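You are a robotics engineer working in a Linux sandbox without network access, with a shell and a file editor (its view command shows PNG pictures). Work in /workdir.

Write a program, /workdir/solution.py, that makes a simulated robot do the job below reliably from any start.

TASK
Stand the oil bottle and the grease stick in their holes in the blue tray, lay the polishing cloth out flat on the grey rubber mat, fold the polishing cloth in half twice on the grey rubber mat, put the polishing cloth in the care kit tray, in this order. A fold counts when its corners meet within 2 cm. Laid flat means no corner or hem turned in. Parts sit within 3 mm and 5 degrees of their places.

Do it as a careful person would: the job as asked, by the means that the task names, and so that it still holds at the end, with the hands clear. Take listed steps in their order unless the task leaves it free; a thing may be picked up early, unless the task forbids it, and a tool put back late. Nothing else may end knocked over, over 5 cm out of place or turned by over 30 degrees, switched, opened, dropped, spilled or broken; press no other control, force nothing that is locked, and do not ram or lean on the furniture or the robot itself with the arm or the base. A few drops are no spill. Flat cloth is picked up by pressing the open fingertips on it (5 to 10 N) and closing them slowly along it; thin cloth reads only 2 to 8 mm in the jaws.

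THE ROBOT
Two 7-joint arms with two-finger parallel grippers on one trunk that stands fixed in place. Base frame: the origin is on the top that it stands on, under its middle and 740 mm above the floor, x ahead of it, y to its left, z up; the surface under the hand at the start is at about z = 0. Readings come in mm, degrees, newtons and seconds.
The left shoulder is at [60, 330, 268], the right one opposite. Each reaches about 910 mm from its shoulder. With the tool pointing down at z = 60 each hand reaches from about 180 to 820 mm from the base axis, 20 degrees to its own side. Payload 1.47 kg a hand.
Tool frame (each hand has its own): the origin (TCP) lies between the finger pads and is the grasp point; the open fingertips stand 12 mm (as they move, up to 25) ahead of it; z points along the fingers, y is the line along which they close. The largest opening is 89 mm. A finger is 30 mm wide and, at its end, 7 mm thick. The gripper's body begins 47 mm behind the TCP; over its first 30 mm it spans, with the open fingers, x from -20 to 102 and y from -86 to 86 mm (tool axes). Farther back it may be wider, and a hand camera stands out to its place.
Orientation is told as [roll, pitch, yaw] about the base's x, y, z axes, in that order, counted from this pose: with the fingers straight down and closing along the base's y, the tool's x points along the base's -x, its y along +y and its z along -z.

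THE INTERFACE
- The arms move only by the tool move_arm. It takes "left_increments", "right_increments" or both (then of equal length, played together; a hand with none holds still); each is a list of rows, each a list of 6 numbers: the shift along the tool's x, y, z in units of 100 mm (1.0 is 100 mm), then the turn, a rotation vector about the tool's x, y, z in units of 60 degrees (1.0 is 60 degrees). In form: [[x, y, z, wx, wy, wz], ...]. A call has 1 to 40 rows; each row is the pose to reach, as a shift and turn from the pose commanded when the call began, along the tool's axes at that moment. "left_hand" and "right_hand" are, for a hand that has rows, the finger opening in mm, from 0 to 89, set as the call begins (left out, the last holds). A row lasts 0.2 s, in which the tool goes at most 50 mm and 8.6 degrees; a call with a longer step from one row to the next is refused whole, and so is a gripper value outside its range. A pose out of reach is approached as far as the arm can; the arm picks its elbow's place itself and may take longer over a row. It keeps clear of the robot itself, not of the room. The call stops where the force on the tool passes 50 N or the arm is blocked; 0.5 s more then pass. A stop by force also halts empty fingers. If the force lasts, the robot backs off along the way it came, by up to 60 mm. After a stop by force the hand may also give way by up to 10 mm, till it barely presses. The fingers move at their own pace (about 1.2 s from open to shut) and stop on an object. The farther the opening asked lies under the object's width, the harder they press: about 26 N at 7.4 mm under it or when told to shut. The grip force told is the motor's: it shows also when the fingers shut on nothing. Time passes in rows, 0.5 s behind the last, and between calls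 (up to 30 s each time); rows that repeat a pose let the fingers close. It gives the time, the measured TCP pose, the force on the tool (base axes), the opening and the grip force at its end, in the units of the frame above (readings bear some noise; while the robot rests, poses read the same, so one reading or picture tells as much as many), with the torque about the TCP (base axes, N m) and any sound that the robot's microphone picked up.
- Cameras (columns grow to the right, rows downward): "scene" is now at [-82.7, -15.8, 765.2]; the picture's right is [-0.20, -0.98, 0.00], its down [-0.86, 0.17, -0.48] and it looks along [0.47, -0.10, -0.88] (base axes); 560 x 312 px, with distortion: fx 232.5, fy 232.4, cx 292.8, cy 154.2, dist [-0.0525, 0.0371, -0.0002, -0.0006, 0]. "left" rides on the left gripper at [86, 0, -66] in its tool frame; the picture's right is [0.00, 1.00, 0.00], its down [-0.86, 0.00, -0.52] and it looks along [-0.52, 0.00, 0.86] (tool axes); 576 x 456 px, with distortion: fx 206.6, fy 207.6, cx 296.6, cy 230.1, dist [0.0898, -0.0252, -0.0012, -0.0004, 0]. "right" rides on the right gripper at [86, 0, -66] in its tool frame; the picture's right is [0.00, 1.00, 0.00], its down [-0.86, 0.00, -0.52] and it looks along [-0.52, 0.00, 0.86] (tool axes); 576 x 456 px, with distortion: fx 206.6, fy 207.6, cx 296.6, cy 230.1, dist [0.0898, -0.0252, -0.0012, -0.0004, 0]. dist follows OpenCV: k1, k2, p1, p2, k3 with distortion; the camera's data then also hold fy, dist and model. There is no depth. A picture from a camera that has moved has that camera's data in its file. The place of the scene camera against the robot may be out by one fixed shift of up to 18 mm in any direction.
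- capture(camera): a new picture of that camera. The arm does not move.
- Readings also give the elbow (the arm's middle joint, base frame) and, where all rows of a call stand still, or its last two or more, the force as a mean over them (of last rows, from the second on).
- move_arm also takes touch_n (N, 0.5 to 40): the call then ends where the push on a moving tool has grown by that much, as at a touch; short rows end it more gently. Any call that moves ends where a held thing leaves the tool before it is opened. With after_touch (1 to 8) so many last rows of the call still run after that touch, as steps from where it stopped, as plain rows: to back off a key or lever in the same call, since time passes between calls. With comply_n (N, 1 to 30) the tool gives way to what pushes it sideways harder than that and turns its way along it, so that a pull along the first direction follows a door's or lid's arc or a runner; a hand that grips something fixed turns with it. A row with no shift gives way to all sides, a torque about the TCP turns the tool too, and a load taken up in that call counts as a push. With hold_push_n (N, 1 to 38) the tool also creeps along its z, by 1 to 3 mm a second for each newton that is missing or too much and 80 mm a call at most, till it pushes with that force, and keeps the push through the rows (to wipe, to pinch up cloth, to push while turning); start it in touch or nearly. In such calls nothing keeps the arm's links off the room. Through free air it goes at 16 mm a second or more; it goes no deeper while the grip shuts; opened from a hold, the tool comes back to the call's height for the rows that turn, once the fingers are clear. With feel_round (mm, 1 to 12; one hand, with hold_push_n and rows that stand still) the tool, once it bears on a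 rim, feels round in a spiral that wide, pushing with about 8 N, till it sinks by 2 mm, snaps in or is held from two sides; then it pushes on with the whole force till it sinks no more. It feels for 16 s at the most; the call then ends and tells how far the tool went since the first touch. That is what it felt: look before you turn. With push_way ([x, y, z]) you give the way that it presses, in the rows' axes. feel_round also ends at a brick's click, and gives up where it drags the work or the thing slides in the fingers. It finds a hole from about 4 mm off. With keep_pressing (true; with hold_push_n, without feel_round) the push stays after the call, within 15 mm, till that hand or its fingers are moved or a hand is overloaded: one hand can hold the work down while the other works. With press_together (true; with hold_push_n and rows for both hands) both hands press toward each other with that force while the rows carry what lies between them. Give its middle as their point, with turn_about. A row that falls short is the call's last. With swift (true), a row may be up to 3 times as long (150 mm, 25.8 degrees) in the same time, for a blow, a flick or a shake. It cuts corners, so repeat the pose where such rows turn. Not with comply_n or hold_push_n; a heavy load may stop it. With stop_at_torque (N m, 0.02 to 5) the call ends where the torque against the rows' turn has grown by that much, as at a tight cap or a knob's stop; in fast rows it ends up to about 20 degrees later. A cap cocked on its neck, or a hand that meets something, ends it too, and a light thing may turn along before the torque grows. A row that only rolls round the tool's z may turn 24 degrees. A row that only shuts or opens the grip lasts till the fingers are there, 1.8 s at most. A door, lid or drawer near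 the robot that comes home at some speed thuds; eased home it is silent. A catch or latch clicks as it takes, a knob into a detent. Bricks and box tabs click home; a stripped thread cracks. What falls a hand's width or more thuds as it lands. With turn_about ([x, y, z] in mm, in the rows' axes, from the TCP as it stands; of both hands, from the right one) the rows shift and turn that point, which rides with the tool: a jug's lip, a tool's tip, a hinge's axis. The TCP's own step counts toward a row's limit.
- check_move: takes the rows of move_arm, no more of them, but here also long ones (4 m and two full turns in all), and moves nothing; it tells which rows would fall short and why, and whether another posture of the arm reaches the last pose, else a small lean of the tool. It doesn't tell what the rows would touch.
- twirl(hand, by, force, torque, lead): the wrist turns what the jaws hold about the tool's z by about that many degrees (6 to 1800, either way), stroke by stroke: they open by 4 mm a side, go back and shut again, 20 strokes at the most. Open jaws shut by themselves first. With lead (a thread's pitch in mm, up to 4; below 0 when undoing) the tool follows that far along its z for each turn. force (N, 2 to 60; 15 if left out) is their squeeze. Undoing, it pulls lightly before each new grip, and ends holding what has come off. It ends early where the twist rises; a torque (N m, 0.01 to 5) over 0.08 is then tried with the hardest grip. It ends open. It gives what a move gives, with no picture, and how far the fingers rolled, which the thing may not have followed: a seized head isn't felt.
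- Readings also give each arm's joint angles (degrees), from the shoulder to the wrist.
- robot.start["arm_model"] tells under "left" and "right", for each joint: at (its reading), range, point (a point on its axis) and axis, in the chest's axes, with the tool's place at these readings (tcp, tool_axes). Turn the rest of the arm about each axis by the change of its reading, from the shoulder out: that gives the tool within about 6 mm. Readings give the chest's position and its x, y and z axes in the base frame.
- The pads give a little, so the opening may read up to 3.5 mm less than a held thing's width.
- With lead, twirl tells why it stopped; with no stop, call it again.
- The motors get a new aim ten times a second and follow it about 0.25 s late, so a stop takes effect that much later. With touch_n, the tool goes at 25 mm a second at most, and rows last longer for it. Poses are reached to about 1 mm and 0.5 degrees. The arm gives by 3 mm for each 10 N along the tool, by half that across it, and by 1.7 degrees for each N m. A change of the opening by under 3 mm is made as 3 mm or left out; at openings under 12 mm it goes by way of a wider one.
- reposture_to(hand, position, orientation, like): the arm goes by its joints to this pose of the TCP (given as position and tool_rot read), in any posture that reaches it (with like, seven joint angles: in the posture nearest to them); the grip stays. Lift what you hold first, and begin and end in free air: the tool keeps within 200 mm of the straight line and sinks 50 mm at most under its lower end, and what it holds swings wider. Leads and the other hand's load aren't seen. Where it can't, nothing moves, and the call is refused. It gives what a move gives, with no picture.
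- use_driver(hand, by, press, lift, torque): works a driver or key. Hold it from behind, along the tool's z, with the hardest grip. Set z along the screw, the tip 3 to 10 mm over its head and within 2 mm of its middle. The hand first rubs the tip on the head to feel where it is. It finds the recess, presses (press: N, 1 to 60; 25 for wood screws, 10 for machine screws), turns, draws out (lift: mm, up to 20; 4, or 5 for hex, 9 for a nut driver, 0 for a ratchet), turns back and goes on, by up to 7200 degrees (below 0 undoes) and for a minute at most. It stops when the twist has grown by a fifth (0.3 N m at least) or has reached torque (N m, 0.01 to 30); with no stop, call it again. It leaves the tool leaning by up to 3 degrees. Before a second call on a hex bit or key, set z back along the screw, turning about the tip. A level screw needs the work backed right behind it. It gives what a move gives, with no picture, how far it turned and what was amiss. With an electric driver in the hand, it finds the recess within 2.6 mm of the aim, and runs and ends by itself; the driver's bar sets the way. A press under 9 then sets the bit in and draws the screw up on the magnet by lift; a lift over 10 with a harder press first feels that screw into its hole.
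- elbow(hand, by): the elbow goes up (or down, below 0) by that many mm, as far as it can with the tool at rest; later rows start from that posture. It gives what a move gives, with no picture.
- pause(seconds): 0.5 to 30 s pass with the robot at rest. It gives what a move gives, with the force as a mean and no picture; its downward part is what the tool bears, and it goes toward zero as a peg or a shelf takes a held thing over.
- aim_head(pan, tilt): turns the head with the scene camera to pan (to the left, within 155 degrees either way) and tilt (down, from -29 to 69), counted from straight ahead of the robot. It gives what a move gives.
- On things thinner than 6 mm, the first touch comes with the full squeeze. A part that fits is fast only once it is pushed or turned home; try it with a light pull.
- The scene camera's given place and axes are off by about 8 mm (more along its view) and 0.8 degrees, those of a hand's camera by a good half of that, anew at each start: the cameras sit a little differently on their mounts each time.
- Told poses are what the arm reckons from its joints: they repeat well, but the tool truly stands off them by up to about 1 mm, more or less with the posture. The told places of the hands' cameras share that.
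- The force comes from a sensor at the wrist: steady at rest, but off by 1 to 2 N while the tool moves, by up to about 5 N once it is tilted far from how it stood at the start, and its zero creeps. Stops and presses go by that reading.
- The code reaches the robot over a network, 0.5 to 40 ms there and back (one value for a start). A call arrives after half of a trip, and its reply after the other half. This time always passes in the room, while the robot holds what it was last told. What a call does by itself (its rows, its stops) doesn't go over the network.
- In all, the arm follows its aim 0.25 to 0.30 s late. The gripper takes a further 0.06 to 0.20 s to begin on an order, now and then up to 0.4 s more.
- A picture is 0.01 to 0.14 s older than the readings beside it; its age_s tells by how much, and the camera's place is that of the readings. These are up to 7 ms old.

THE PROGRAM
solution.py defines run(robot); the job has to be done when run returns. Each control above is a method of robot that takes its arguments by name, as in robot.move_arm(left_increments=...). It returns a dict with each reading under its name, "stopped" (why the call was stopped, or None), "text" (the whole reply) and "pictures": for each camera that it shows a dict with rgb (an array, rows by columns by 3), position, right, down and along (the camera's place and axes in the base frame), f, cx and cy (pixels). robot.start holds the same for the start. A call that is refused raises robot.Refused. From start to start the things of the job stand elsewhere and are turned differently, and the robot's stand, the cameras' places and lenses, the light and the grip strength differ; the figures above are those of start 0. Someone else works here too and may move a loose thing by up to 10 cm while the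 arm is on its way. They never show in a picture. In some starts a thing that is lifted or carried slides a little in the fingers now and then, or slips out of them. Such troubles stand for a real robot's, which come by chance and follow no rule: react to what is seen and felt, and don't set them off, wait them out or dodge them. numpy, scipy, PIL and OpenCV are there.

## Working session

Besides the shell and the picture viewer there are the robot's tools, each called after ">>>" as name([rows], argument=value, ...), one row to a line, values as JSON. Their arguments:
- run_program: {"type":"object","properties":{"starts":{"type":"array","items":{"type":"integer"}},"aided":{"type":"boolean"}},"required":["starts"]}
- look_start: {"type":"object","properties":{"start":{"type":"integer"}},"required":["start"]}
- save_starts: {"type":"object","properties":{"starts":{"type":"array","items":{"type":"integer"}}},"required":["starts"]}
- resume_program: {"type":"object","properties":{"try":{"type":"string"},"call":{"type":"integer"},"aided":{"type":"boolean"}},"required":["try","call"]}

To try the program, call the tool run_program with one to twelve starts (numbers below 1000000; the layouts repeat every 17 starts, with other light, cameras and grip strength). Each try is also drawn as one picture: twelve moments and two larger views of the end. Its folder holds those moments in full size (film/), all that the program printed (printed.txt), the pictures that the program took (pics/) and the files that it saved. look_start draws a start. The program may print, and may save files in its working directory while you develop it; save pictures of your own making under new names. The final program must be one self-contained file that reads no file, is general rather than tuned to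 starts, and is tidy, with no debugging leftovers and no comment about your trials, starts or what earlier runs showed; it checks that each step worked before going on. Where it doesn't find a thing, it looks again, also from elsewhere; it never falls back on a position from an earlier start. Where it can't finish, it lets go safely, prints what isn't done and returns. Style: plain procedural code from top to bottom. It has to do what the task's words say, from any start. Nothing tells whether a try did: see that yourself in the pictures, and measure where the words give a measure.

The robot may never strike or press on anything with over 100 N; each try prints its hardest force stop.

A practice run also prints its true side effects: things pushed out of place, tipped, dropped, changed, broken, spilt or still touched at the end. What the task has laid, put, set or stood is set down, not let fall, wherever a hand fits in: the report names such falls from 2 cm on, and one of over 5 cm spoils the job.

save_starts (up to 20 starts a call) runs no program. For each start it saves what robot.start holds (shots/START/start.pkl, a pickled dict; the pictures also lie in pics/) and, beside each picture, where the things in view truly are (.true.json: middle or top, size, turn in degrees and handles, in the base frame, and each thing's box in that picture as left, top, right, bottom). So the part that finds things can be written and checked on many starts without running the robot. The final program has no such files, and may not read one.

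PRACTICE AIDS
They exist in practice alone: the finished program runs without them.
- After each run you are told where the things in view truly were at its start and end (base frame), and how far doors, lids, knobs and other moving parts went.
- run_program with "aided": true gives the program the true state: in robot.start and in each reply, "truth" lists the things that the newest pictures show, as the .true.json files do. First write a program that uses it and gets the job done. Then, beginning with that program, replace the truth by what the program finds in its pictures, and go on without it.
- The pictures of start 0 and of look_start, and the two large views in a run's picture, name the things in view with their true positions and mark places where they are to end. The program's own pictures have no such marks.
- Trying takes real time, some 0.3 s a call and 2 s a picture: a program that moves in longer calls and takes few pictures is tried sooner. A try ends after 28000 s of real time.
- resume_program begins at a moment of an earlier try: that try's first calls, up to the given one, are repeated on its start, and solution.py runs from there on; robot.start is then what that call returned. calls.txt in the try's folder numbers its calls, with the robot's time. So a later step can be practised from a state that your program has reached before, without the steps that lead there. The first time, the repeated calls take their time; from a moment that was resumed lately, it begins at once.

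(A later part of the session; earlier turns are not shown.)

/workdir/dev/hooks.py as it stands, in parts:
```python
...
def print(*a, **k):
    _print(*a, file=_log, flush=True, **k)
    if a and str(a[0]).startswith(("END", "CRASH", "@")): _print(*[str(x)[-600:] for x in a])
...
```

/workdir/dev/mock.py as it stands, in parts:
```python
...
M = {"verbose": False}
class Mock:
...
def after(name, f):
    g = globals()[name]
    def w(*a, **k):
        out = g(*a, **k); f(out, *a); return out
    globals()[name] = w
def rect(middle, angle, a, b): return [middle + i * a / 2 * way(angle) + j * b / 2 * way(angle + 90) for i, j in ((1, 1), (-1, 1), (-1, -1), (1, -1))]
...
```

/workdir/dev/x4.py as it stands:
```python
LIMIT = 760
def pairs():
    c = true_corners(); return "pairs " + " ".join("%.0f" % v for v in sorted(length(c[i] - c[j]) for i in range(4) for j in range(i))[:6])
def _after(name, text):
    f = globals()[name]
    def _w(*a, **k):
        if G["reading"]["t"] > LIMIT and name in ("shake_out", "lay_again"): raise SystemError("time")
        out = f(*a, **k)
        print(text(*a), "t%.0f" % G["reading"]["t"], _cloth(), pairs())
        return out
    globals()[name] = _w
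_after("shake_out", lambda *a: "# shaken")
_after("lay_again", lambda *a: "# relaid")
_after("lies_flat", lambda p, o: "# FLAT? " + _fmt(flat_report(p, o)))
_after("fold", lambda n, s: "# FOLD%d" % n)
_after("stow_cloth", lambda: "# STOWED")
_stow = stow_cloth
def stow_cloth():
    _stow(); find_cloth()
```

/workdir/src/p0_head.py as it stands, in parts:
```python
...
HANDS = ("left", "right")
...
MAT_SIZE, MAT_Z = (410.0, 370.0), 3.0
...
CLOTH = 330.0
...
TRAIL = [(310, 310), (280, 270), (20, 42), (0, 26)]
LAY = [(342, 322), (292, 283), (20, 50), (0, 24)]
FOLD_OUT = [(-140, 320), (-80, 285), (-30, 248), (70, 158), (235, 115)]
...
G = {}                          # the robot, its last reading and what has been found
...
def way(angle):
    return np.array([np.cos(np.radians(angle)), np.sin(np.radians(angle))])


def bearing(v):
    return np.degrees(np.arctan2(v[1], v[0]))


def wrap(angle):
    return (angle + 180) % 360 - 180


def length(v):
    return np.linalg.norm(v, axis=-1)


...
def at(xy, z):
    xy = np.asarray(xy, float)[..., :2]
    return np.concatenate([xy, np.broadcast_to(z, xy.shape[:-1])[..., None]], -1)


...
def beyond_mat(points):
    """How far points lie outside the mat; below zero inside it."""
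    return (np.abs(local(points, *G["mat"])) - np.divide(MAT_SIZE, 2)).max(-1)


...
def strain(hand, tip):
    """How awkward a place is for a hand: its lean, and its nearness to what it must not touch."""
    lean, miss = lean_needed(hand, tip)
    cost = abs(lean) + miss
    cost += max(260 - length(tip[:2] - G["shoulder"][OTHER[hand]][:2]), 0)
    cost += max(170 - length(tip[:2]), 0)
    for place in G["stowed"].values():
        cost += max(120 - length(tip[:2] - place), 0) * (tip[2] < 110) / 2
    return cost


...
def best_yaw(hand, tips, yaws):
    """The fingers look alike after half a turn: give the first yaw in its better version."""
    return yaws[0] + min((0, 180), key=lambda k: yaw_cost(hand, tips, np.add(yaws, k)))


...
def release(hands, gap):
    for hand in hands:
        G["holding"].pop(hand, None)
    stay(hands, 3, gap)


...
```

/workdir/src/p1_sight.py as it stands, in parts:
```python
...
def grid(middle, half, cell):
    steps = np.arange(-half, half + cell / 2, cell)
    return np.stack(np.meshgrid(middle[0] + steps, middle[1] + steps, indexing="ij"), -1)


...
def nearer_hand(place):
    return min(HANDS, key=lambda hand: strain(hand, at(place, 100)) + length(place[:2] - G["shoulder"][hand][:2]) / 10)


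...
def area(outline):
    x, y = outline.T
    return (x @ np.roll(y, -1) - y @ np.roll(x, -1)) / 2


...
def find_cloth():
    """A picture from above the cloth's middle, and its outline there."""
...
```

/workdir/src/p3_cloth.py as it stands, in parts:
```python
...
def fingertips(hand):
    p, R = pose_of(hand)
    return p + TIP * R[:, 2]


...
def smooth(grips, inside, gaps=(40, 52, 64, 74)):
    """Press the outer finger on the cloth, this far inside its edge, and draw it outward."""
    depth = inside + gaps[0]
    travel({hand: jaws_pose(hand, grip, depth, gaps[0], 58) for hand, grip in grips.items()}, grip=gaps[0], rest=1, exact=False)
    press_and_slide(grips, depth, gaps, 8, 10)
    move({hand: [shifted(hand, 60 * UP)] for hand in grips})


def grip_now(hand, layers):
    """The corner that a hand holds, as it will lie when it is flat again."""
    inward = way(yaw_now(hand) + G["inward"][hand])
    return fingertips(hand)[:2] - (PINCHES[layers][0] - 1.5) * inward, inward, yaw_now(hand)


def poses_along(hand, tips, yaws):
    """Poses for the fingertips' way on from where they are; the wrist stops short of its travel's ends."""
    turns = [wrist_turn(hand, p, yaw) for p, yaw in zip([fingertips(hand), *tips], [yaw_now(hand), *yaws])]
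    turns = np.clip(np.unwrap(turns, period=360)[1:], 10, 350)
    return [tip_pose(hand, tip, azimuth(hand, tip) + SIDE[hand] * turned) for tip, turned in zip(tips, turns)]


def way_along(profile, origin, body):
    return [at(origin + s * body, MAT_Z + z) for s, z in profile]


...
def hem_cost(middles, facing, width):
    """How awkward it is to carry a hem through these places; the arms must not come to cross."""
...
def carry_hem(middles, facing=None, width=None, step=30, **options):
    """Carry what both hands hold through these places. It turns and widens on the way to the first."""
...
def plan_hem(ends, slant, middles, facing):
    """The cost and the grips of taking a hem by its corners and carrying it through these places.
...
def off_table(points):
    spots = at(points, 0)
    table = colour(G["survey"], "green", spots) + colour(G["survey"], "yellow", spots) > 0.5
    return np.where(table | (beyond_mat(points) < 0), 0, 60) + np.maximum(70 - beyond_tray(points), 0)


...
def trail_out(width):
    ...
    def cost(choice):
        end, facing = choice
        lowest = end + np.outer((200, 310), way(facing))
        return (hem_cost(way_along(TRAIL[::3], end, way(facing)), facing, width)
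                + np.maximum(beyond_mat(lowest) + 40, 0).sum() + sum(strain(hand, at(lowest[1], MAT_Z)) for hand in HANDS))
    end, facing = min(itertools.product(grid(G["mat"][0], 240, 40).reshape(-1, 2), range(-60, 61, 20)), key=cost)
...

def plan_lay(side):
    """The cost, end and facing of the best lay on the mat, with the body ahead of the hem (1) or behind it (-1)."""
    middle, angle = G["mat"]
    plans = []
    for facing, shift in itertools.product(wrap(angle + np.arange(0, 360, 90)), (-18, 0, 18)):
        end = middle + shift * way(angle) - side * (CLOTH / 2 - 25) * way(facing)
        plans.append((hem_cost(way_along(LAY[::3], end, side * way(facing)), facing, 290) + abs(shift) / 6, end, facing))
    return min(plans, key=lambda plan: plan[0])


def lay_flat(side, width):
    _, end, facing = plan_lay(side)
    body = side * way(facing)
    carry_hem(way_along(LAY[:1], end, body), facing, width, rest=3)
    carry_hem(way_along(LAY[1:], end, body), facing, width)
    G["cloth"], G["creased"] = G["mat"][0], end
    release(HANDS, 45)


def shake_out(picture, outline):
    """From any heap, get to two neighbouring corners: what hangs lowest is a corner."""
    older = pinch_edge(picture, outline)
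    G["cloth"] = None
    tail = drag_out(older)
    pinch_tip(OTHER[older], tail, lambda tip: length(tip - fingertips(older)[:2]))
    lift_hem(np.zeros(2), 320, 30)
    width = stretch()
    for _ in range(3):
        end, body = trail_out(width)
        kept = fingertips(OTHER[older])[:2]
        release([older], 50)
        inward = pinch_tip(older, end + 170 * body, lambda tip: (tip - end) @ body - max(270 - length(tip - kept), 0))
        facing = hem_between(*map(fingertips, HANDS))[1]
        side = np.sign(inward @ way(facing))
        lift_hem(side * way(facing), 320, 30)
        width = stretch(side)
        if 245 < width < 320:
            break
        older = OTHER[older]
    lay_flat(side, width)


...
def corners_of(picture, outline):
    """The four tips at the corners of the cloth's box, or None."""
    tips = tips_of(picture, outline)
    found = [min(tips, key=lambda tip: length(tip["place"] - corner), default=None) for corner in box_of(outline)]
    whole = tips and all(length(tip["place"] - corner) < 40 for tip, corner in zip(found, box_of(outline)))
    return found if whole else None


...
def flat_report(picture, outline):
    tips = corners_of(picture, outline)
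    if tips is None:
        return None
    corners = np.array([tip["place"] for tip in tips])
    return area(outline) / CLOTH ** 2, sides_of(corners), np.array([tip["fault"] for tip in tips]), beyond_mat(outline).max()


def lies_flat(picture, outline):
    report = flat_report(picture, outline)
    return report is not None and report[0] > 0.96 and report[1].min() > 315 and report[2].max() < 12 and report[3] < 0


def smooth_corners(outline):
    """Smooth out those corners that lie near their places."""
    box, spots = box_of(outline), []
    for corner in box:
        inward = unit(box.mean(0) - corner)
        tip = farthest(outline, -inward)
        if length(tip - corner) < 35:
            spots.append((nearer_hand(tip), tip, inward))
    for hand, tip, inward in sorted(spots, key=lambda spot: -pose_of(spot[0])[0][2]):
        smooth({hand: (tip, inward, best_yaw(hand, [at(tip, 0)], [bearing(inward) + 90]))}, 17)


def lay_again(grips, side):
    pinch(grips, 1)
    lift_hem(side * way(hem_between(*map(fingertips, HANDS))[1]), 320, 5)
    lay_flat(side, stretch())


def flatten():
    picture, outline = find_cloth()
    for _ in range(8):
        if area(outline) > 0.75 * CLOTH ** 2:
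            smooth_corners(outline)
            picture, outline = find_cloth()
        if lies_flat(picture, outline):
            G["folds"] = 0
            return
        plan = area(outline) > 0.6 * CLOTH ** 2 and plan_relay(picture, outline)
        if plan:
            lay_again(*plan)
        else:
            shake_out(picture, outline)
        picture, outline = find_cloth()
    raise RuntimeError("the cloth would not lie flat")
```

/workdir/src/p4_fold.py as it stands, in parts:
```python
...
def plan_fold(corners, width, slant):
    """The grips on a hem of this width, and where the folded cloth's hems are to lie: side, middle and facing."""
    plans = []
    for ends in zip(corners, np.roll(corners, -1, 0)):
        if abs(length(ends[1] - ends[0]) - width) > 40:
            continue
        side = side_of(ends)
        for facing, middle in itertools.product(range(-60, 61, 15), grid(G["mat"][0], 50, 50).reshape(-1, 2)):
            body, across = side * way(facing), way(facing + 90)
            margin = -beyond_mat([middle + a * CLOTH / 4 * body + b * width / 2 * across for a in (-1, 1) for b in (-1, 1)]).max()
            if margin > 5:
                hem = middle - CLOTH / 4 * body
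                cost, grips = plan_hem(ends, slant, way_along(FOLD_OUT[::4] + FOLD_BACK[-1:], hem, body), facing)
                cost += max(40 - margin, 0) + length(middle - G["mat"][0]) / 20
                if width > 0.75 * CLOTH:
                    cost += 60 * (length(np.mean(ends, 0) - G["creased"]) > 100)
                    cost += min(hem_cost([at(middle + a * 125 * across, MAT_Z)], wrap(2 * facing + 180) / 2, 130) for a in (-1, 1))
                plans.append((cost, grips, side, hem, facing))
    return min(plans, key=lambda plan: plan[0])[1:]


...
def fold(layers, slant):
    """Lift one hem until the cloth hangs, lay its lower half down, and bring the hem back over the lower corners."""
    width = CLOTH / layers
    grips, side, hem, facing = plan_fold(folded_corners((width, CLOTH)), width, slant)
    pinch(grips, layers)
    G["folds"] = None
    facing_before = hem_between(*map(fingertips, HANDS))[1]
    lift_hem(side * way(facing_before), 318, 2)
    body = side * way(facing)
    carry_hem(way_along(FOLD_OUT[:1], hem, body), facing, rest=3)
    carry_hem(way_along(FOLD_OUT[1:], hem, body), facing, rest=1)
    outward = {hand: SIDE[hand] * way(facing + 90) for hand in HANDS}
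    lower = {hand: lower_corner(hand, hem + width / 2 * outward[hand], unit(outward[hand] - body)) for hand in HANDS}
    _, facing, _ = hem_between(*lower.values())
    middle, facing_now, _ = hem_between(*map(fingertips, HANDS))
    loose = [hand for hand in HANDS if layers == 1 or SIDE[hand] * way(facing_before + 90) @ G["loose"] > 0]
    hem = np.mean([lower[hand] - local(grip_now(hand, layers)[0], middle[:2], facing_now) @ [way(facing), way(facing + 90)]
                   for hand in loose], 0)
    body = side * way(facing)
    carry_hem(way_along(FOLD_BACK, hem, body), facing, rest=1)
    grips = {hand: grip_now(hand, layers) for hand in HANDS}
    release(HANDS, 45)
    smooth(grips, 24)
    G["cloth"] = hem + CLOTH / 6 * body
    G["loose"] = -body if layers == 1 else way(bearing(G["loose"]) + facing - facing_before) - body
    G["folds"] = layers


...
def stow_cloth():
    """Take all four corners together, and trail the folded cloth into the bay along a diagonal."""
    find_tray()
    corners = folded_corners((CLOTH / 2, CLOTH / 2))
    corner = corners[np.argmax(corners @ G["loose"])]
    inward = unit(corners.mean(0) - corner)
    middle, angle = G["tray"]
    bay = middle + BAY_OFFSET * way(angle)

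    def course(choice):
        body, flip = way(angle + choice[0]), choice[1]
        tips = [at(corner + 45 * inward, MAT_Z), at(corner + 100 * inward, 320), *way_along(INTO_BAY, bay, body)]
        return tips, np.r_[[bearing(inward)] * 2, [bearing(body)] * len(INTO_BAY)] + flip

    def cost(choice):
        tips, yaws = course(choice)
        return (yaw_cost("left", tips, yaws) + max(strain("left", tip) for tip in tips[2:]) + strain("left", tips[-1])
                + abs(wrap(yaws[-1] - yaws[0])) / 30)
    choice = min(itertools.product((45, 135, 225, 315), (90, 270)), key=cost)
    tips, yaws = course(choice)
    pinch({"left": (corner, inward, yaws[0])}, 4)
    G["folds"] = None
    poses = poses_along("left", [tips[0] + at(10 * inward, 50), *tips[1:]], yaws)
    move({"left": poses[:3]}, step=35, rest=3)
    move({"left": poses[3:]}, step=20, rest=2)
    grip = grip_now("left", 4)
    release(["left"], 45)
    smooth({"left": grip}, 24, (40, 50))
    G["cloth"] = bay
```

View /workdir/tmp/a.png

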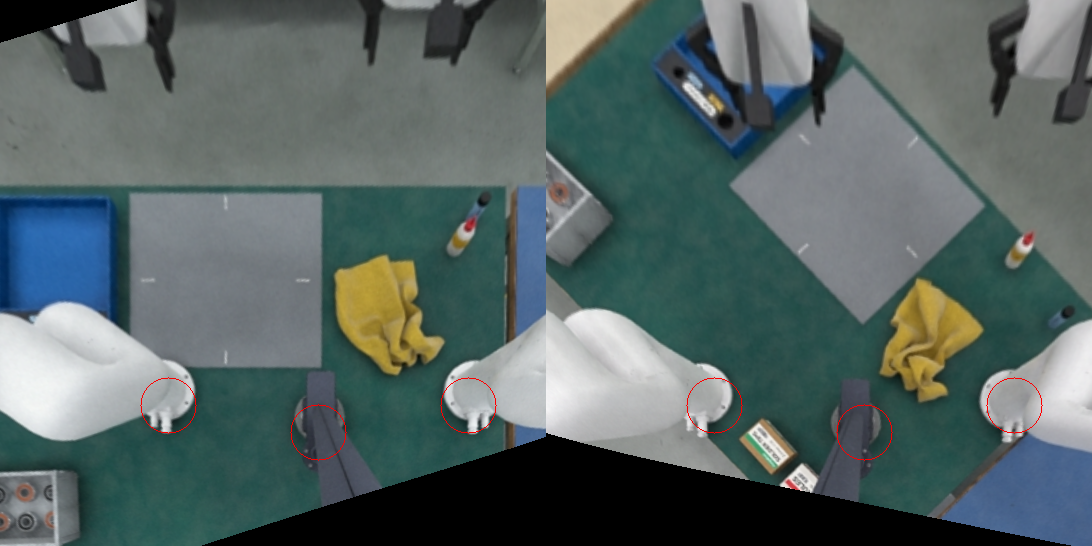

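```bash
cd /workdir; cat > dev/ed.py <<'EOF'
def sub(f,a,b):
    f='/workdir/src/'+f if not f.startswith('/') else f
    s=open(f).read(); assert s.count(a)==1,(f,a,s.count(a)); open(f,'w').write(s.replace(a,b))
def cut(f,a,b,new):
    f='/workdir/src/'+f
    s=open(f).read(); i=s.index(a); j=s.index(b,i) if b else len(s); open(f,'w').write(s[:i]+new+s[j:])
EOF
python3 - <<'EOF'
exec(open('dev/ed.py').read())
sub('p0_head.py','LAY = [(342, 322), (292, 283), (20, 50), (0, 24)]','LAYS = [[(lead, 322), (lead - 50, 283), (20, 50), (0, 24)] for lead in (370, 342, 300)]')
cut('p3_cloth.py','def plan_lay(side):','def shake_out','''def plan_lay(side):
    """The cost, way and facing of the best lay on the mat, with the body ahead of the hem (1) or behind it (-1)."""
    middle, angle = G["mat"]
    plans = []
    for facing, shift, lay in itertools.product(wrap(angle + np.arange(0, 360, 90)), (-25, 0, 25), LAYS):
        end = middle + shift * way(angle) - side * (CLOTH / 2 - 25) * way(facing)
        middles = way_along(lay, end, side * way(facing))
        plans.append((hem_cost(middles[::3], facing, 290) + abs(shift) / 6 - lay[0][0] / 4, middles, facing))
    return min(plans, key=lambda plan: plan[0])


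def lay_flat(side, width):
    _, middles, facing = plan_lay(side)
    carry_hem(middles[:1], facing, width, rest=3)
    carry_hem(middles[1:], facing, width)
    G["cloth"], G["creased"] = G["mat"][0], middles[-1][:2]
    release(HANDS, 45)


''')
sub('p3_cloth.py','''            _, end, facing = plan_lay(side)
            cost, grips = plan_hem(ends, 45, way_along(LAY[::3], end, side * way(facing)), facing)
''','''            _, middles, facing = plan_lay(side)
            cost, grips = plan_hem(ends, 45, middles[::3], facing)
''')
sub('p4_fold.py','grid(G["mat"][0], 50, 50).reshape(-1, 2)','grid(G["mat"][0], 80, 40).reshape(-1, 2)')
EOF
cat > tmp/t5.py <<'EOF'
exec(open('/workdir/dev/mock.py').read())
f=sys.argv[1]
Mock(f); G.update(inward={},folds=None,creased=np.zeros(2),dice=np.random.default_rng(0),cloth=None); G.setdefault('survey',None)
M.update(cloth=rect(np.array([200,-150]),10,220,200),taut=[350,350]+[280]*20); M['verbose']=len(sys.argv)>2
for side in (1,-1): print(side, [np.round(x) for x in plan_lay(side)])
after('trail_out',lambda o,w: print('trail',o)); after('drag_out',lambda o,h: print('drag',h,fingertips(h),o))
T=time.time()
flatten(); print(flat_report(*find_cloth()), time.time()-T)
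fold(1,45); print(time.time()-T); fold(2,25); print(G['loose'],time.time()-T); stow_cloth()
EOF
for f in runs/038_start3 runs/039_start4 runs/039_start2; do echo == $f; python3 tmp/t5.py $f; done
```

```text
== runs/038_start3
1 [np.float64(-24.0), array([[525., 225., 325.],
       [475., 225., 286.],
       [175., 226.,  53.],
       [155., 226.,  27.]]), np.float64(-0.0)]
-1 [np.float64(-24.0), array([[135., 226., 325.],
       [185., 226., 286.],
       [415., 225.,  53.],
       [435., 225.,  27.]]), np.float64(-0.0)]
drag left [534.57 440.33  33.  ] [322.44 228.19]
carry_hem l [-18. 165.  53.] [  -3.   16. -126.] J7 170 OVER 123
trail (array([94.57, 40.33]), array([0.77, 0.64]))
travel_together l [166. 348.  79.] [   0.  -32. -135.] J7 35 OVER 19
press_and_slide l [166. 348.  34.] [  -0.  -32. -135.] J7 35 OVER 18
press_and_slide l [166. 348.  28.] [  -0.  -32. -135.] J7 35 OVER 17
smooth l [161. 352.  28.] [   0.  -32. -135.] J7 33 OVER 18
smooth l [156. 355.  28.] [  -0.  -32. -135.] J7 30 OVER 19
smooth l [151. 358.  28.] [   0.  -32. -135.] J7 28 OVER 20
smooth l [151. 358.  88.] [   0.  -32. -135.] J7 28 OVER 21
travel_together l [151. 358. 150.] [   0.  -32. -135.] J7 28 OVER 22
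travel_together l [336. 242. 345.] [   0.    0. -135.] J7 63 OVER 22
(np.float64(0.9937899864237171), array([328.62, 328.8 , 329.17, 328.97]), array([2.28, 2.12, 1.72, 2.71]), np.float64(-19.96214760154362)) 4.428921699523926
  plan_fold (-1, array([366.01, 241.58]), 30) {'left': (array([460., 364.]), 135), 'right': (array([459.,  36.]), 225)}
carry_hem l [100. 228. 139.] [-27. -18. 169.] J7 58 OVER 38
5.843079090118408
  plan_fold (-1, array([375.82,  48.88]), -60) {'left': (array([448.,  99.]), -125), 'right': (array([306.,  17.]), 5)}
[ 1.27 -0.23] 8.672996044158936
== runs/039_start4
1 [np.float64(-52.0), array([[ 655., -158.,  325.],
       [ 619., -123.,  286.],
       [ 406.,   88.,   53.],
       [ 392.,  102.,   27.]]), np.float64(-45.0)]
-1 [np.float64(-84.0), array([[328., 166., 325.],
       [364., 131., 286.],
       [577., -81.,  53.],
       [591., -95.,  27.]]), np.float64(-45.0)]
drag left [451.63 243.82  33.  ] [301.63 -15.99]
trail (array([251.63,   3.82]), array([1., 0.]))
travel_together l [687.   2. 150.] [ 0.  0. 90.] J7 -62 OVER 10
travel_together l [492. -54. 345.] [ 0.  0. 90.] J7 -48 OVER 10
smooth l [703.   6.  88.] [ 0.  4. 90.] J7 -63 OVER 5
travel_together l [703.   6. 150.] [ 0.  4. 90.] J7 -63 OVER 14
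travel_together l [491. 200.  82.] [-0.  0.  0.] J7 -163 OVER 14
(np.float64(0.9954316571349264), array([329.22, 329.07, 329.04, 329.37]), array([2.75, 2.25, 2.26, 2.04]), np.float64(-19.530837370212225)) 5.144924640655518
  plan_fold (-1, array([509.96, -14.51]), -45) {'left': (array([724.,   5.]), -90), 'right': (array([ 492., -229.]), 0)}
travel_together l [709.   8. 112.] [  0.  -8. -90.] J7 117 OVER 11
press_and_slide l [710.   8.  32.] [ -1.  -8. -90.] J7 117 OVER 7
6.810206890106201
  plan_fold (1, array([411.94, -17.53]), 15) {'left': (array([277., -14.]), -70), 'right': (array([ 393., -131.]), 160)}
[-0.7  -1.23] 9.758508682250977
== runs/039_start2
1 [np.float64(-62.0), array([[ 584., -158.,  325.],
       [ 548., -123.,  286.],
       [ 335.,   88.,   53.],
       [ 321.,  102.,   27.]]), np.float64(-45.0)]
-1 [np.float64(-80.0), array([[257., 165., 325.],
       [292., 130., 286.],
       [506., -81.,  53.],
       [520., -95.,  27.]]), np.float64(-45.0)]
drag left [380.27 243.24  33.  ] [302.63 -46.54]
trail (array([ 260.27, -156.76]), array([0.94, 0.34]))
(np.float64(0.9952389173639794), array([329.68, 329.33, 329.19, 328.75]), array([3.31, 2.23, 2.69, 3.05]), np.float64(-19.60467136908133)) 5.06064510345459
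  plan_fold (-1, array([438.61, -15.1 ]), -45) {'left': (array([653.,   5.]), -90), 'right': (array([ 422., -230.]), 0)}
6.709672212600708
  plan_fold (1, array([340.59, -18.11]), 15) {'left': (array([206., -15.]), -70), 'right': (array([ 322., -131.]), 160)}
[-0.71 -1.22] 9.739373922348022
```

```bash
cd /workdir; python3 - <<'EOF'
exec(open('dev/ed.py').read())
sub('p0_head.py','''    cost = abs(lean) + miss
''','''    cost = abs(lean) + 3 * miss + max(150 - length(tip[:2] - G["shoulder"][hand][:2]), 0) * (tip[2] < 200)
''')
sub('p3_cloth.py','''                + np.maximum(beyond_mat(lowest) + 40, 0).sum() + sum(''','''                + off_table(lowest).sum() + np.clip(beyond_mat(lowest) + 40, 0, 60).sum() / 3
                + sum(''')
sub('p3_cloth.py','''    G["cloth"], G["creased"] = G["mat"][0], middles[-1][:2]
    release(HANDS, 45)
''','''    G["cloth"], G["creased"] = G["mat"][0], middles[-1][:2]
    set_free(HANDS, 1)
''')
sub('p3_cloth.py','''def poses_along(''','''def set_free(hands, layers, gaps=(40, 52, 64, 74)):
    """Let the held corners spring open, and smooth them down."""
    grips = {hand: grip_now(hand, layers) for hand in hands}
    release(hands, 45)
    smooth(grips, 24, gaps)


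def poses_along(''')
sub('p4_fold.py','''    grips = {hand: grip_now(hand, layers) for hand in HANDS}
    release(HANDS, 45)
    smooth(grips, 24)
''','''    set_free(HANDS, layers)
''')
sub('p4_fold.py','''    grip = grip_now("left", 4)
    release(["left"], 45)
    smooth({"left": grip}, 24, (40, 50))
''','''    set_free(["left"], 4, (40, 50))
''')
cut('p3_cloth.py','def smooth_corners','def lay_again','''def smooth_corners(tips):
    """Smooth out the corners that are a little bent."""
    for tip in tips:
        hand, spot = nearer_hand(tip["place"]), at(tip["place"], MAT_Z)
        if tip["fault"] > 10 and strain(hand, spot) < 25:
            smooth({hand: (tip["place"], tip["inward"], best_yaw(hand, [spot], [bearing(tip["inward"]) + 90]))}, 24)


''')
sub('p3_cloth.py','''        if area(outline) > 0.75 * CLOTH ** 2:
            smooth_corners(outline)
            picture, outline = find_cloth()
''','''        if area(outline) > 0.9 * CLOTH ** 2 and not lies_flat(picture, outline):
            smooth_corners(corners_of(picture, outline) or [])
            picture, outline = find_cloth()
''')
EOF
for f in runs/038_start3 ; do echo == $f; python3 tmp/t5.py $f; done; dev/build.sh x4.py
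```

```text
== runs/038_start3
1 [np.float64(70.0), array([[525., 225., 325.],
       [475., 225., 286.],
       [175., 226.,  53.],
       [155., 226.,  27.]]), np.float64(-0.0)]
-1 [np.float64(-24.0), array([[135., 226., 325.],
       [185., 226., 286.],
       [415., 225.,  53.],
       [435., 225.,  27.]]), np.float64(-0.0)]
drag left [534.57 440.33  33.  ] [322.44 228.19]
trail (array([254.57, 240.33]), array([ 0.94, -0.34]))
(np.float64(0.9946357614598327), array([328.69, 328.9 , 329.4 , 328.96]), array([2.28, 2.43, 2.54, 2.31]), np.float64(-19.71592671925066)) 4.51913595199585
  plan_fold (-1, array([414.26, 178.97]), -15) {'left': (array([460., 365.]), -45), 'right': (array([459.,  36.]), 225)}
5.755366563796997
  plan_fold (1, array([254.88, 301.68]), -15) {'left': (array([213.,  63.]), -40), 'right': (array([371.,  20.]), -170)}
[-1.25 -0.7 ] 8.189908027648926
1597 solution.py
```

>>> run_program(starts=[0,1,2,3,4,5,6,7,8,9,10,11], aided=true)

```text
start 0: the program ran to its end; ended at 617 s after 340 calls; force stops 0; side effects: none; picture: runs/051_start0/film.png
truly, at the start (base frame, mm): rail oil bottle middle [362.0, -334.0, 47.0], turned -113.0 degrees; grease stick middle [228.0, -424.0, 32.0], turned -62.0 degrees; polishing cloth middle [166.0, -133.0, 21.0], its own corners [[68.0, -195.0, 1.0], [131.0, -88.0, 1.0], [266.0, -163.0, 1.0], [211.0, -272.0, 1.0]], 29% lying open; grey rubber mat top [491.0, 4.0, 3.0], turned 45.0 degrees; care kit tray top [767.0, 223.0, 4.0], turned 45.0 degrees
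truly, at the end (base frame, mm): rail oil bottle middle [619.0, 276.0, 53.0], turned -162.0 degrees; grease stick middle [715.0, 373.0, 38.0], turned -53.0 degrees; polishing cloth middle [767.0, 246.0, 15.0], its own corners [[786.0, 122.0, 13.0], [764.0, 235.0, 8.0], [766.0, 129.0, 5.0], [790.0, 126.0, 10.0]], 26% lying open; grey rubber mat top [491.0, 4.0, 3.0], turned 45.0 degrees; care kit tray top [770.0, 223.0, 4.0], turned 45.0 degrees; spare bearing bin middle [445.0, 644.0, 35.0], turned 47.0 degrees; ball bearing middle [469.0, 623.0, 11.0], turned 52.0 degrees; ball bearing middle [423.0, 665.0, 11.0], turned 46.0 degrees; ball bearing middle [506.0, 668.0, 11.0], turned 43.0 degrees; ball bearing middle [462.0, 705.0, 11.0], turned 42.0 degrees
END C [[786,122,13],[764,235,8],[766,129,5],[790,126,10]] top 48 open 0.26 r [619 276  53] t0 g [715 373  38] t0 real 1626

start 1: the program ran to its end; ended at 589 s after 314 calls; force stops 1, the hardest at 50 N; side effects: none; picture: runs/051_start1/film.png
truly, at the start (base frame, mm): rail oil bottle middle [341.0, -310.0, 47.0], turned 86.0 degrees; grease stick middle [238.0, -353.0, 32.0], turned 35.0 degrees; polishing cloth middle [94.0, -140.0, 21.0], its own corners [[26.0, -224.0, 1.0], [30.0, -101.0, 3.0], [213.0, -136.0, 1.0], [172.0, -257.0, 1.0]], 29% lying open; grey rubber mat top [421.0, 4.0, 3.0], turned 45.0 degrees; care kit tray top [696.0, 223.0, 4.0], turned 45.0 degrees; care kit tray middle [675.0, 244.0, 15.0], turned 45.0 degrees
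truly, at the end (base frame, mm): rail oil bottle middle [547.0, 277.0, 53.0], turned 164.0 degrees; grease stick middle [643.0, 374.0, 38.0], turned 134.0 degrees; polishing cloth middle [712.0, 220.0, 8.0], its own corners [[704.0, 105.0, 10.0], [720.0, 112.0, 5.0], [705.0, 112.0, 7.0], [700.0, 131.0, 8.0]], 25% lying open; grey rubber mat top [421.0, 4.0, 3.0], turned 45.0 degrees; care kit tray top [697.0, 223.0, 4.0], turned 45.0 degrees; ball bearing middle [398.0, 623.0, 11.0], turned 52.0 degrees; spare bearing bin middle [375.0, 644.0, 35.0], turned 47.0 degrees; ball bearing middle [435.0, 668.0, 11.0], turned 43.0 degrees; ball bearing middle [353.0, 665.0, 11.0], turned 46.0 degrees; ball bearing middle [392.0, 705.0, 11.0], turned 42.0 degrees; care kit tray middle [676.0, 244.0, 15.0], turned 45.0 degrees
END C [[704,105,10],[720,112,5],[705,112,7],[700,131,8]] top 22 open 0.25 r [547 277  53] t0 g [643 374  38] t0 real 1851

start 2: the program ran to its end; ended at 783 s after 416 calls; force stops 0; side effects: none; picture: runs/051_start2/film.png
truly, at the start (base frame, mm): rail oil bottle middle [335.0, -291.0, 47.0], turned 10.0 degrees; grease stick middle [269.0, -391.0, 32.0], turned 32.0 degrees; polishing cloth middle [149.0, -114.0, 21.0], its own corners [[71.0, -188.0, 1.0], [102.0, -72.0, 1.0], [257.0, -110.0, 4.0], [263.0, -213.0, 1.0]], 30% lying open; grey rubber mat top [421.0, 4.0, 3.0], turned 45.0 degrees; care kit tray top [696.0, 223.0, 4.0], turned 45.0 degrees; care kit tray middle [675.0, 244.0, 15.0], turned 45.0 degrees
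truly, at the end (base frame, mm): rail oil bottle middle [546.0, 279.0, 53.0], turned 79.0 degrees; grease stick middle [642.0, 375.0, 38.0], turned 137.0 degrees; polishing cloth middle [408.0, -28.0, 7.0], its own corners [[207.0, -51.0, 5.0], [430.0, -195.0, 4.0], [631.0, 11.0, 5.0], [369.0, 193.0, 4.0]], 84% lying open; grey rubber mat top [421.0, 4.0, 3.0], turned 45.0 degrees; care kit tray top [696.0, 224.0, 4.0], turned 45.0 degrees
@ out of time
END C [[207,-51,5],[430,-195,4],[631,11,5],[369,193,4]] top 35 open 0.84 r [546 279  53] t0 g [642 375  38] t0 real 2292

start 3: the program ran to its end; ended at 771 s after 406 calls; force stops 0; side effects: none; picture: runs/051_start3/film.png
truly, at the start (base frame, mm): rail oil bottle middle [364.0, -288.0, 47.0], turned 104.0 degrees; grease stick middle [426.0, -323.0, 32.0], turned -8.0 degrees; polishing cloth middle [202.0, -149.0, 17.0], its own corners [[175.0, -255.0, 1.0], [129.0, -136.0, 1.0], [291.0, -80.0, 1.0], [338.0, -200.0, 1.0]], 34% lying open; grey rubber mat top [295.0, 200.0, 3.0], turned 90.0 degrees; care kit tray top [335.0, 550.0, 4.0], turned 90.0 degrees; care kit tray middle [305.0, 550.0, 15.0], turned 90.0 degrees
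truly, at the end (base frame, mm): rail oil bottle middle [190.0, 482.0, 53.0], turned -124.0 degrees; grease stick middle [188.0, 617.0, 38.0], turned 141.0 degrees; polishing cloth middle [297.0, 227.0, 5.0], its own corners [[129.0, 66.0, 16.0], [137.0, 382.0, 4.0], [467.0, 393.0, 4.0], [458.0, 61.0, 18.0]], 97% lying open; grey rubber mat top [295.0, 200.0, 3.0], turned 90.0 degrees; care kit tray top [334.0, 550.0, 4.0], turned 90.0 degrees; red tape gun middle [281.0, -764.0, 29.0], turned -170.0 degrees
@ out of time
END C [[129,66,16],[137,382,4],[467,393,4],[458,61,18]] top 20 open 0.97 r [190 482  53] t0 g [188 617  38] t0 real 2320

start 4: the program ran to its end; ended at 951 s after 534 calls; force stops 0; side effects: none; picture: runs/051_start4/film.png
truly, at the start (base frame, mm): rail oil bottle middle [424.0, -268.0, 47.0], turned 171.0 degrees; grease stick middle [254.0, -351.0, 32.0], turned 160.0 degrees; polishing cloth middle [185.0, -189.0, 21.0], its own corners [[85.0, -235.0, 1.0], [143.0, -126.0, 1.0], [287.0, -209.0, 1.0], [263.0, -322.0, 1.0]], 32% lying open; grey rubber mat top [491.0, 4.0, 3.0], turned 45.0 degrees; care kit tray top [767.0, 223.0, 4.0], turned 45.0 degrees
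truly, at the end (base frame, mm): rail oil bottle middle [616.0, 278.0, 53.0], turned -119.0 degrees; grease stick middle [712.0, 374.0, 38.0], turned -105.0 degrees; polishing cloth middle [775.0, 222.0, 13.0], its own corners [[687.0, 178.0, 9.0], [758.0, 101.0, 6.0], [761.0, 101.0, 5.0], [804.0, 117.0, 5.0]], 27% lying open; grey rubber mat top [491.0, 4.0, 3.0], turned 45.0 degrees; care kit tray top [767.0, 223.0, 4.0], turned 45.0 degrees; spare bearing bin middle [445.0, 643.0, 35.0], turned 47.0 degrees; ball bearing middle [469.0, 623.0, 11.0], turned 52.0 degrees; ball bearing middle [424.0, 665.0, 11.0], turned 46.0 degrees; ball bearing middle [506.0, 668.0, 11.0], turned 43.0 degrees; ball bearing middle [463.0, 705.0, 11.0], turned 42.0 degrees
END C [[687,178,9],[758,101,6],[761,101,5],[804,117,5]] top 51 open 0.27 r [616 278  53] t0 g [712 374  38] t0 real 2691

start 5: the program ran to its end; ended at 813 s after 461 calls; force stops 0; side effects: none; picture: runs/051_start5/film.png
truly, at the start (base frame, mm): rail oil bottle middle [328.0, -231.0, 47.0], turned 63.0 degrees; grease stick middle [249.0, -431.0, 32.0], turned 11.0 degrees; polishing cloth middle [151.0, -128.0, 20.0], its own corners [[69.0, -194.0, 1.0], [106.0, -78.0, 1.0], [282.0, -141.0, 6.0], [219.0, -255.0, 1.0]], 30% lying open; grey rubber mat top [421.0, 4.0, 3.0], turned 45.0 degrees; care kit tray top [696.0, 223.0, 4.0], turned 45.0 degrees
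truly, at the end (base frame, mm): rail oil bottle middle [546.0, 277.0, 53.0], turned 119.0 degrees; grease stick middle [641.0, 374.0, 38.0], turned 121.0 degrees; polishing cloth middle [401.0, -3.0, 9.0], its own corners [[311.0, 131.0, 8.0], [322.0, -136.0, 12.0], [450.0, 70.0, 5.0], [315.0, 133.0, 10.0]], 42% lying open; grey rubber mat top [421.0, 4.0, 3.0], turned 45.0 degrees; care kit tray top [696.0, 223.0, 4.0], turned 45.0 degrees; ball bearing middle [398.0, 623.0, 11.0], turned 52.0 degrees; spare bearing bin middle [375.0, 644.0, 35.0], turned 47.0 degrees; ball bearing middle [435.0, 668.0, 11.0], turned 43.0 degrees; ball bearing middle [353.0, 665.0, 11.0], turned 46.0 degrees; ball bearing middle [392.0, 705.0, 11.0], turned 42.0 degrees; care kit tray middle [675.0, 244.0, 15.0], turned 45.0 degrees
@ out of time
END C [[311,131,8],[322,-136,12],[450,70,5],[315,133,10]] top 36 open 0.42 r [546 277  53] t0 g [641 374  38] t0 real 2293

start 6: the program ran to its end; ended at 659 s after 371 calls; force stops 0; side effects: none; picture: runs/051_start6/film.png
truly, at the start (base frame, mm): rail oil bottle middle [393.0, -293.0, 47.0], turned 39.0 degrees; grease stick middle [324.0, -353.0, 32.0], turned 163.0 degrees; polishing cloth middle [208.0, -165.0, 19.0], its own corners [[120.0, -215.0, 1.0], [166.0, -111.0, 1.0], [317.0, -199.0, 1.0], [258.0, -293.0, 1.0]], 30% lying open; grey rubber mat top [491.0, 4.0, 3.0], turned 45.0 degrees; care kit tray top [767.0, 223.0, 4.0], turned 45.0 degrees; care kit tray middle [746.0, 244.0, 15.0], turned 45.0 degrees
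truly, at the end (base frame, mm): rail oil bottle middle [617.0, 277.0, 53.0], turned 122.0 degrees; grease stick middle [713.0, 375.0, 38.0], turned -102.0 degrees; polishing cloth middle [778.0, 229.0, 13.0], its own corners [[754.0, 117.0, 8.0], [837.0, 178.0, 5.0], [767.0, 113.0, 6.0], [771.0, 109.0, 5.0]], 26% lying open; grey rubber mat top [491.0, 4.0, 3.0], turned 45.0 degrees; care kit tray top [767.0, 223.0, 4.0], turned 45.0 degrees; spare bearing bin middle [445.0, 644.0, 35.0], turned 47.0 degrees; ball bearing middle [469.0, 623.0, 11.0], turned 52.0 degrees; ball bearing middle [423.0, 665.0, 11.0], turned 46.0 degrees; ball bearing middle [506.0, 668.0, 11.0], turned 43.0 degrees; ball bearing middle [462.0, 705.0, 11.0], turned 42.0 degrees
END C [[754,117,8],[837,178,5],[767,113,6],[771,109,5]] top 38 open 0.26 r [617 277  53] t0 g [713 375  38] t0 real 1651

start 7: the program ran to its end; ended at 786 s after 444 calls; force stops 0; side effects: none; picture: runs/051_start7/film.png
truly, at the start (base frame, mm): rail oil bottle middle [389.0, -267.0, 47.0], turned 133.0 degrees; grease stick middle [273.0, -380.0, 32.0], turned -116.0 degrees; polishing cloth middle [200.0, -181.0, 23.0], its own corners [[94.0, -222.0, 1.0], [164.0, -114.0, 1.0], [308.0, -204.0, 1.0], [315.0, -289.0, 1.0]], 29% lying open; grey rubber mat top [491.0, 4.0, 3.0], turned 45.0 degrees; care kit tray top [767.0, 223.0, 4.0], turned 45.0 degrees; care kit tray middle [746.0, 244.0, 15.0], turned 45.0 degrees
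truly, at the end (base frame, mm): rail oil bottle middle [620.0, 276.0, 53.0], turned -159.0 degrees; grease stick middle [714.0, 373.0, 38.0], turned -15.0 degrees; polishing cloth middle [476.0, -8.0, 5.0], its own corners [[473.0, -245.0, 11.0], [707.0, -7.0, 4.0], [475.0, 221.0, 17.0], [242.0, -13.0, 9.0]], 100% lying open; grey rubber mat top [491.0, 4.0, 3.0], turned 45.0 degrees; care kit tray top [770.0, 222.0, 4.0], turned 45.0 degrees; spare bearing bin middle [445.0, 644.0, 35.0], turned 47.0 degrees; ball bearing middle [469.0, 623.0, 11.0], turned 52.0 degrees; ball bearing middle [423.0, 665.0, 11.0], turned 46.0 degrees; ball bearing middle [506.0, 668.0, 11.0], turned 43.0 degrees; ball bearing middle [462.0, 705.0, 11.0], turned 42.0 degrees
@ out of time
END C [[473,-245,11],[707,-7,4],[475,221,17],[242,-13,9]] top 17 open 1.00 r [620 276  53] t0 g [714 373  38] t0 real 2003

start 8: the program ran to its end; ended at 834 s after 444 calls; force stops 6, the hardest at 67 N; side effects: none; picture: runs/051_start8/film.png
truly, at the start (base frame, mm): rail oil bottle middle [296.0, -363.0, 47.0], turned -149.0 degrees; grease stick middle [366.0, -320.0, 32.0], turned -125.0 degrees; polishing cloth middle [203.0, -164.0, 20.0], its own corners [[122.0, -221.0, 1.0], [141.0, -112.0, 1.0], [316.0, -171.0, 1.0], [338.0, -253.0, 1.0]], 29% lying open; grey rubber mat top [491.0, 4.0, 3.0], turned 45.0 degrees; care kit tray top [767.0, 223.0, 4.0], turned 45.0 degrees; care kit tray middle [746.0, 244.0, 15.0], turned 45.0 degrees
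truly, at the end (base frame, mm): rail oil bottle middle [616.0, 277.0, 53.0], turned -60.0 degrees; grease stick middle [712.0, 374.0, 38.0], turned -37.0 degrees; polishing cloth middle [485.0, -6.0, 5.0], its own corners [[478.0, 228.0, 11.0], [715.0, -2.0, 14.0], [490.0, -246.0, 4.0], [304.0, 12.0, 5.0]], 96% lying open; grey rubber mat top [491.0, 4.0, 3.0], turned 45.0 degrees; care kit tray top [767.0, 223.0, 4.0], turned 45.0 degrees; ball bearing middle [428.0, 582.0, 11.0], turned 51.0 degrees; spare bearing bin middle [445.0, 644.0, 35.0], turned 47.0 degrees; ball bearing middle [469.0, 623.0, 11.0], turned 52.0 degrees; ball bearing middle [423.0, 665.0, 11.0], turned 46.0 degrees; ball bearing middle [506.0, 668.0, 11.0], turned 43.0 degrees; ball bearing middle [462.0, 705.0, 11.0], turned 42.0 degrees
@ out of time
END C [[478,228,11],[715,-2,14],[490,-246,4],[304,12,5]] top 32 open 0.96 r [616 277  53] t0 g [712 374  38] t0 real 2567

start 9: the program ran to its end; ended at 536 s after 295 calls; force stops 0; side effects: none; picture: runs/051_start9/film.png
truly, at the start (base frame, mm): rail oil bottle middle [381.0, -262.0, 47.0], turned 49.0 degrees; grease stick middle [341.0, -375.0, 32.0], turned 75.0 degrees; polishing cloth middle [222.0, -111.0, 23.0], its own corners [[154.0, -186.0, 1.0], [157.0, -67.0, 1.0], [311.0, -87.0, 4.0], [229.0, -199.0, 4.0]], 29% lying open; grey rubber mat top [491.0, 4.0, 3.0], turned 45.0 degrees; care kit tray top [767.0, 223.0, 4.0], turned 45.0 degrees; care kit tray middle [746.0, 244.0, 15.0], turned 45.0 degrees
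truly, at the end (base frame, mm): rail oil bottle middle [619.0, 277.0, 53.0], turned 112.0 degrees; grease stick middle [714.0, 374.0, 38.0], turned 169.0 degrees; polishing cloth middle [778.0, 271.0, 22.0], its own corners [[759.0, 133.0, 5.0], [747.0, 292.0, 5.0], [684.0, 296.0, 36.0], [768.0, 114.0, 5.0]], 32% lying open; grey rubber mat top [491.0, 4.0, 3.0], turned 45.0 degrees; care kit tray top [769.0, 223.0, 4.0], turned 45.0 degrees; spare bearing bin middle [445.0, 644.0, 35.0], turned 47.0 degrees; ball bearing middle [469.0, 623.0, 11.0], turned 52.0 degrees; ball bearing middle [423.0, 665.0, 11.0], turned 46.0 degrees; ball bearing middle [506.0, 668.0, 11.0], turned 43.0 degrees; ball bearing middle [462.0, 705.0, 11.0], turned 42.0 degrees
END C [[759,133,5],[747,292,5],[684,296,36],[768,114,5]] top 68 open 0.32 r [619 277  53] t0 g [714 374  38] t0 real 1320

start 10: the program ran to its end; ended at 781 s after 417 calls; force stops 0; side effects: none; picture: runs/051_start10/film.png
truly, at the start (base frame, mm): rail oil bottle middle [284.0, -412.0, 47.0], turned 117.0 degrees; grease stick middle [319.0, -365.0, 32.0], turned -125.0 degrees; polishing cloth middle [210.0, -163.0, 17.0], its own corners [[133.0, -238.0, 1.0], [137.0, -117.0, 1.0], [326.0, -133.0, 3.0], [357.0, -206.0, 1.0]], 31% lying open; grey rubber mat top [491.0, 4.0, 3.0], turned 45.0 degrees; care kit tray top [767.0, 223.0, 4.0], turned 45.0 degrees; care kit tray middle [746.0, 244.0, 15.0], turned 45.0 degrees
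truly, at the end (base frame, mm): rail oil bottle middle [617.0, 277.0, 53.0], turned -147.0 degrees; grease stick middle [712.0, 374.0, 38.0], turned -33.0 degrees; polishing cloth middle [551.0, 5.0, 11.0], its own corners [[549.0, -211.0, 1.0], [743.0, -6.0, 6.0], [513.0, 117.0, 5.0], [340.0, 39.0, 21.0]], 74% lying open; grey rubber mat top [491.0, 4.0, 3.0], turned 45.0 degrees; care kit tray top [767.0, 223.0, 4.0], turned 45.0 degrees
@ out of time
END C [[549,-211,1],[743,-6,6],[513,117,5],[340,39,21]] top 44 open 0.74 r [617 277  53] t0 g [712 374  38] t0 real 2519

start 11: the program ran to its end; ended at 888 s after 488 calls; force stops 0; side effects: none; picture: runs/051_start11/film.png
truly, at the start (base frame, mm): rail oil bottle middle [264.0, -402.0, 47.0], turned -178.0 degrees; grease stick middle [375.0, -309.0, 32.0], turned 38.0 degrees; polishing cloth middle [234.0, -154.0, 18.0], its own corners [[162.0, -225.0, 1.0], [171.0, -105.0, 2.0], [330.0, -138.0, 4.0], [355.0, -232.0, 1.0]], 28% lying open; grey rubber mat top [491.0, 4.0, 3.0], turned 45.0 degrees; care kit tray top [767.0, 223.0, 4.0], turned 45.0 degrees
truly, at the end (base frame, mm): rail oil bottle middle [617.0, 277.0, 53.0], turned -85.0 degrees; grease stick middle [712.0, 375.0, 38.0], turned 119.0 degrees; polishing cloth middle [759.0, 221.0, 9.0], its own corners [[756.0, 110.0, 13.0], [749.0, 111.0, 5.0], [778.0, 112.0, 22.0], [793.0, 121.0, 18.0]], 27% lying open; grey rubber mat top [491.0, 4.0, 3.0], turned 45.0 degrees; care kit tray top [767.0, 224.0, 4.0], turned 45.0 degrees; spare bearing bin middle [445.0, 644.0, 35.0], turned 47.0 degrees; ball bearing middle [469.0, 623.0, 11.0], turned 52.0 degrees; ball bearing middle [423.0, 665.0, 11.0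], turned 46.0 degrees; ball bearing middle [506.0, 668.0, 11.0], turned 43.0 degrees; ball bearing middle [462.0, 705.0, 11.0], turned 42.0 degrees
END C [[756,110,13],[749,111,5],[778,112,22],[793,121,18]] top 25 open 0.27 r [617 277  53] t0 g [712 375  38] t0 real 2292
```

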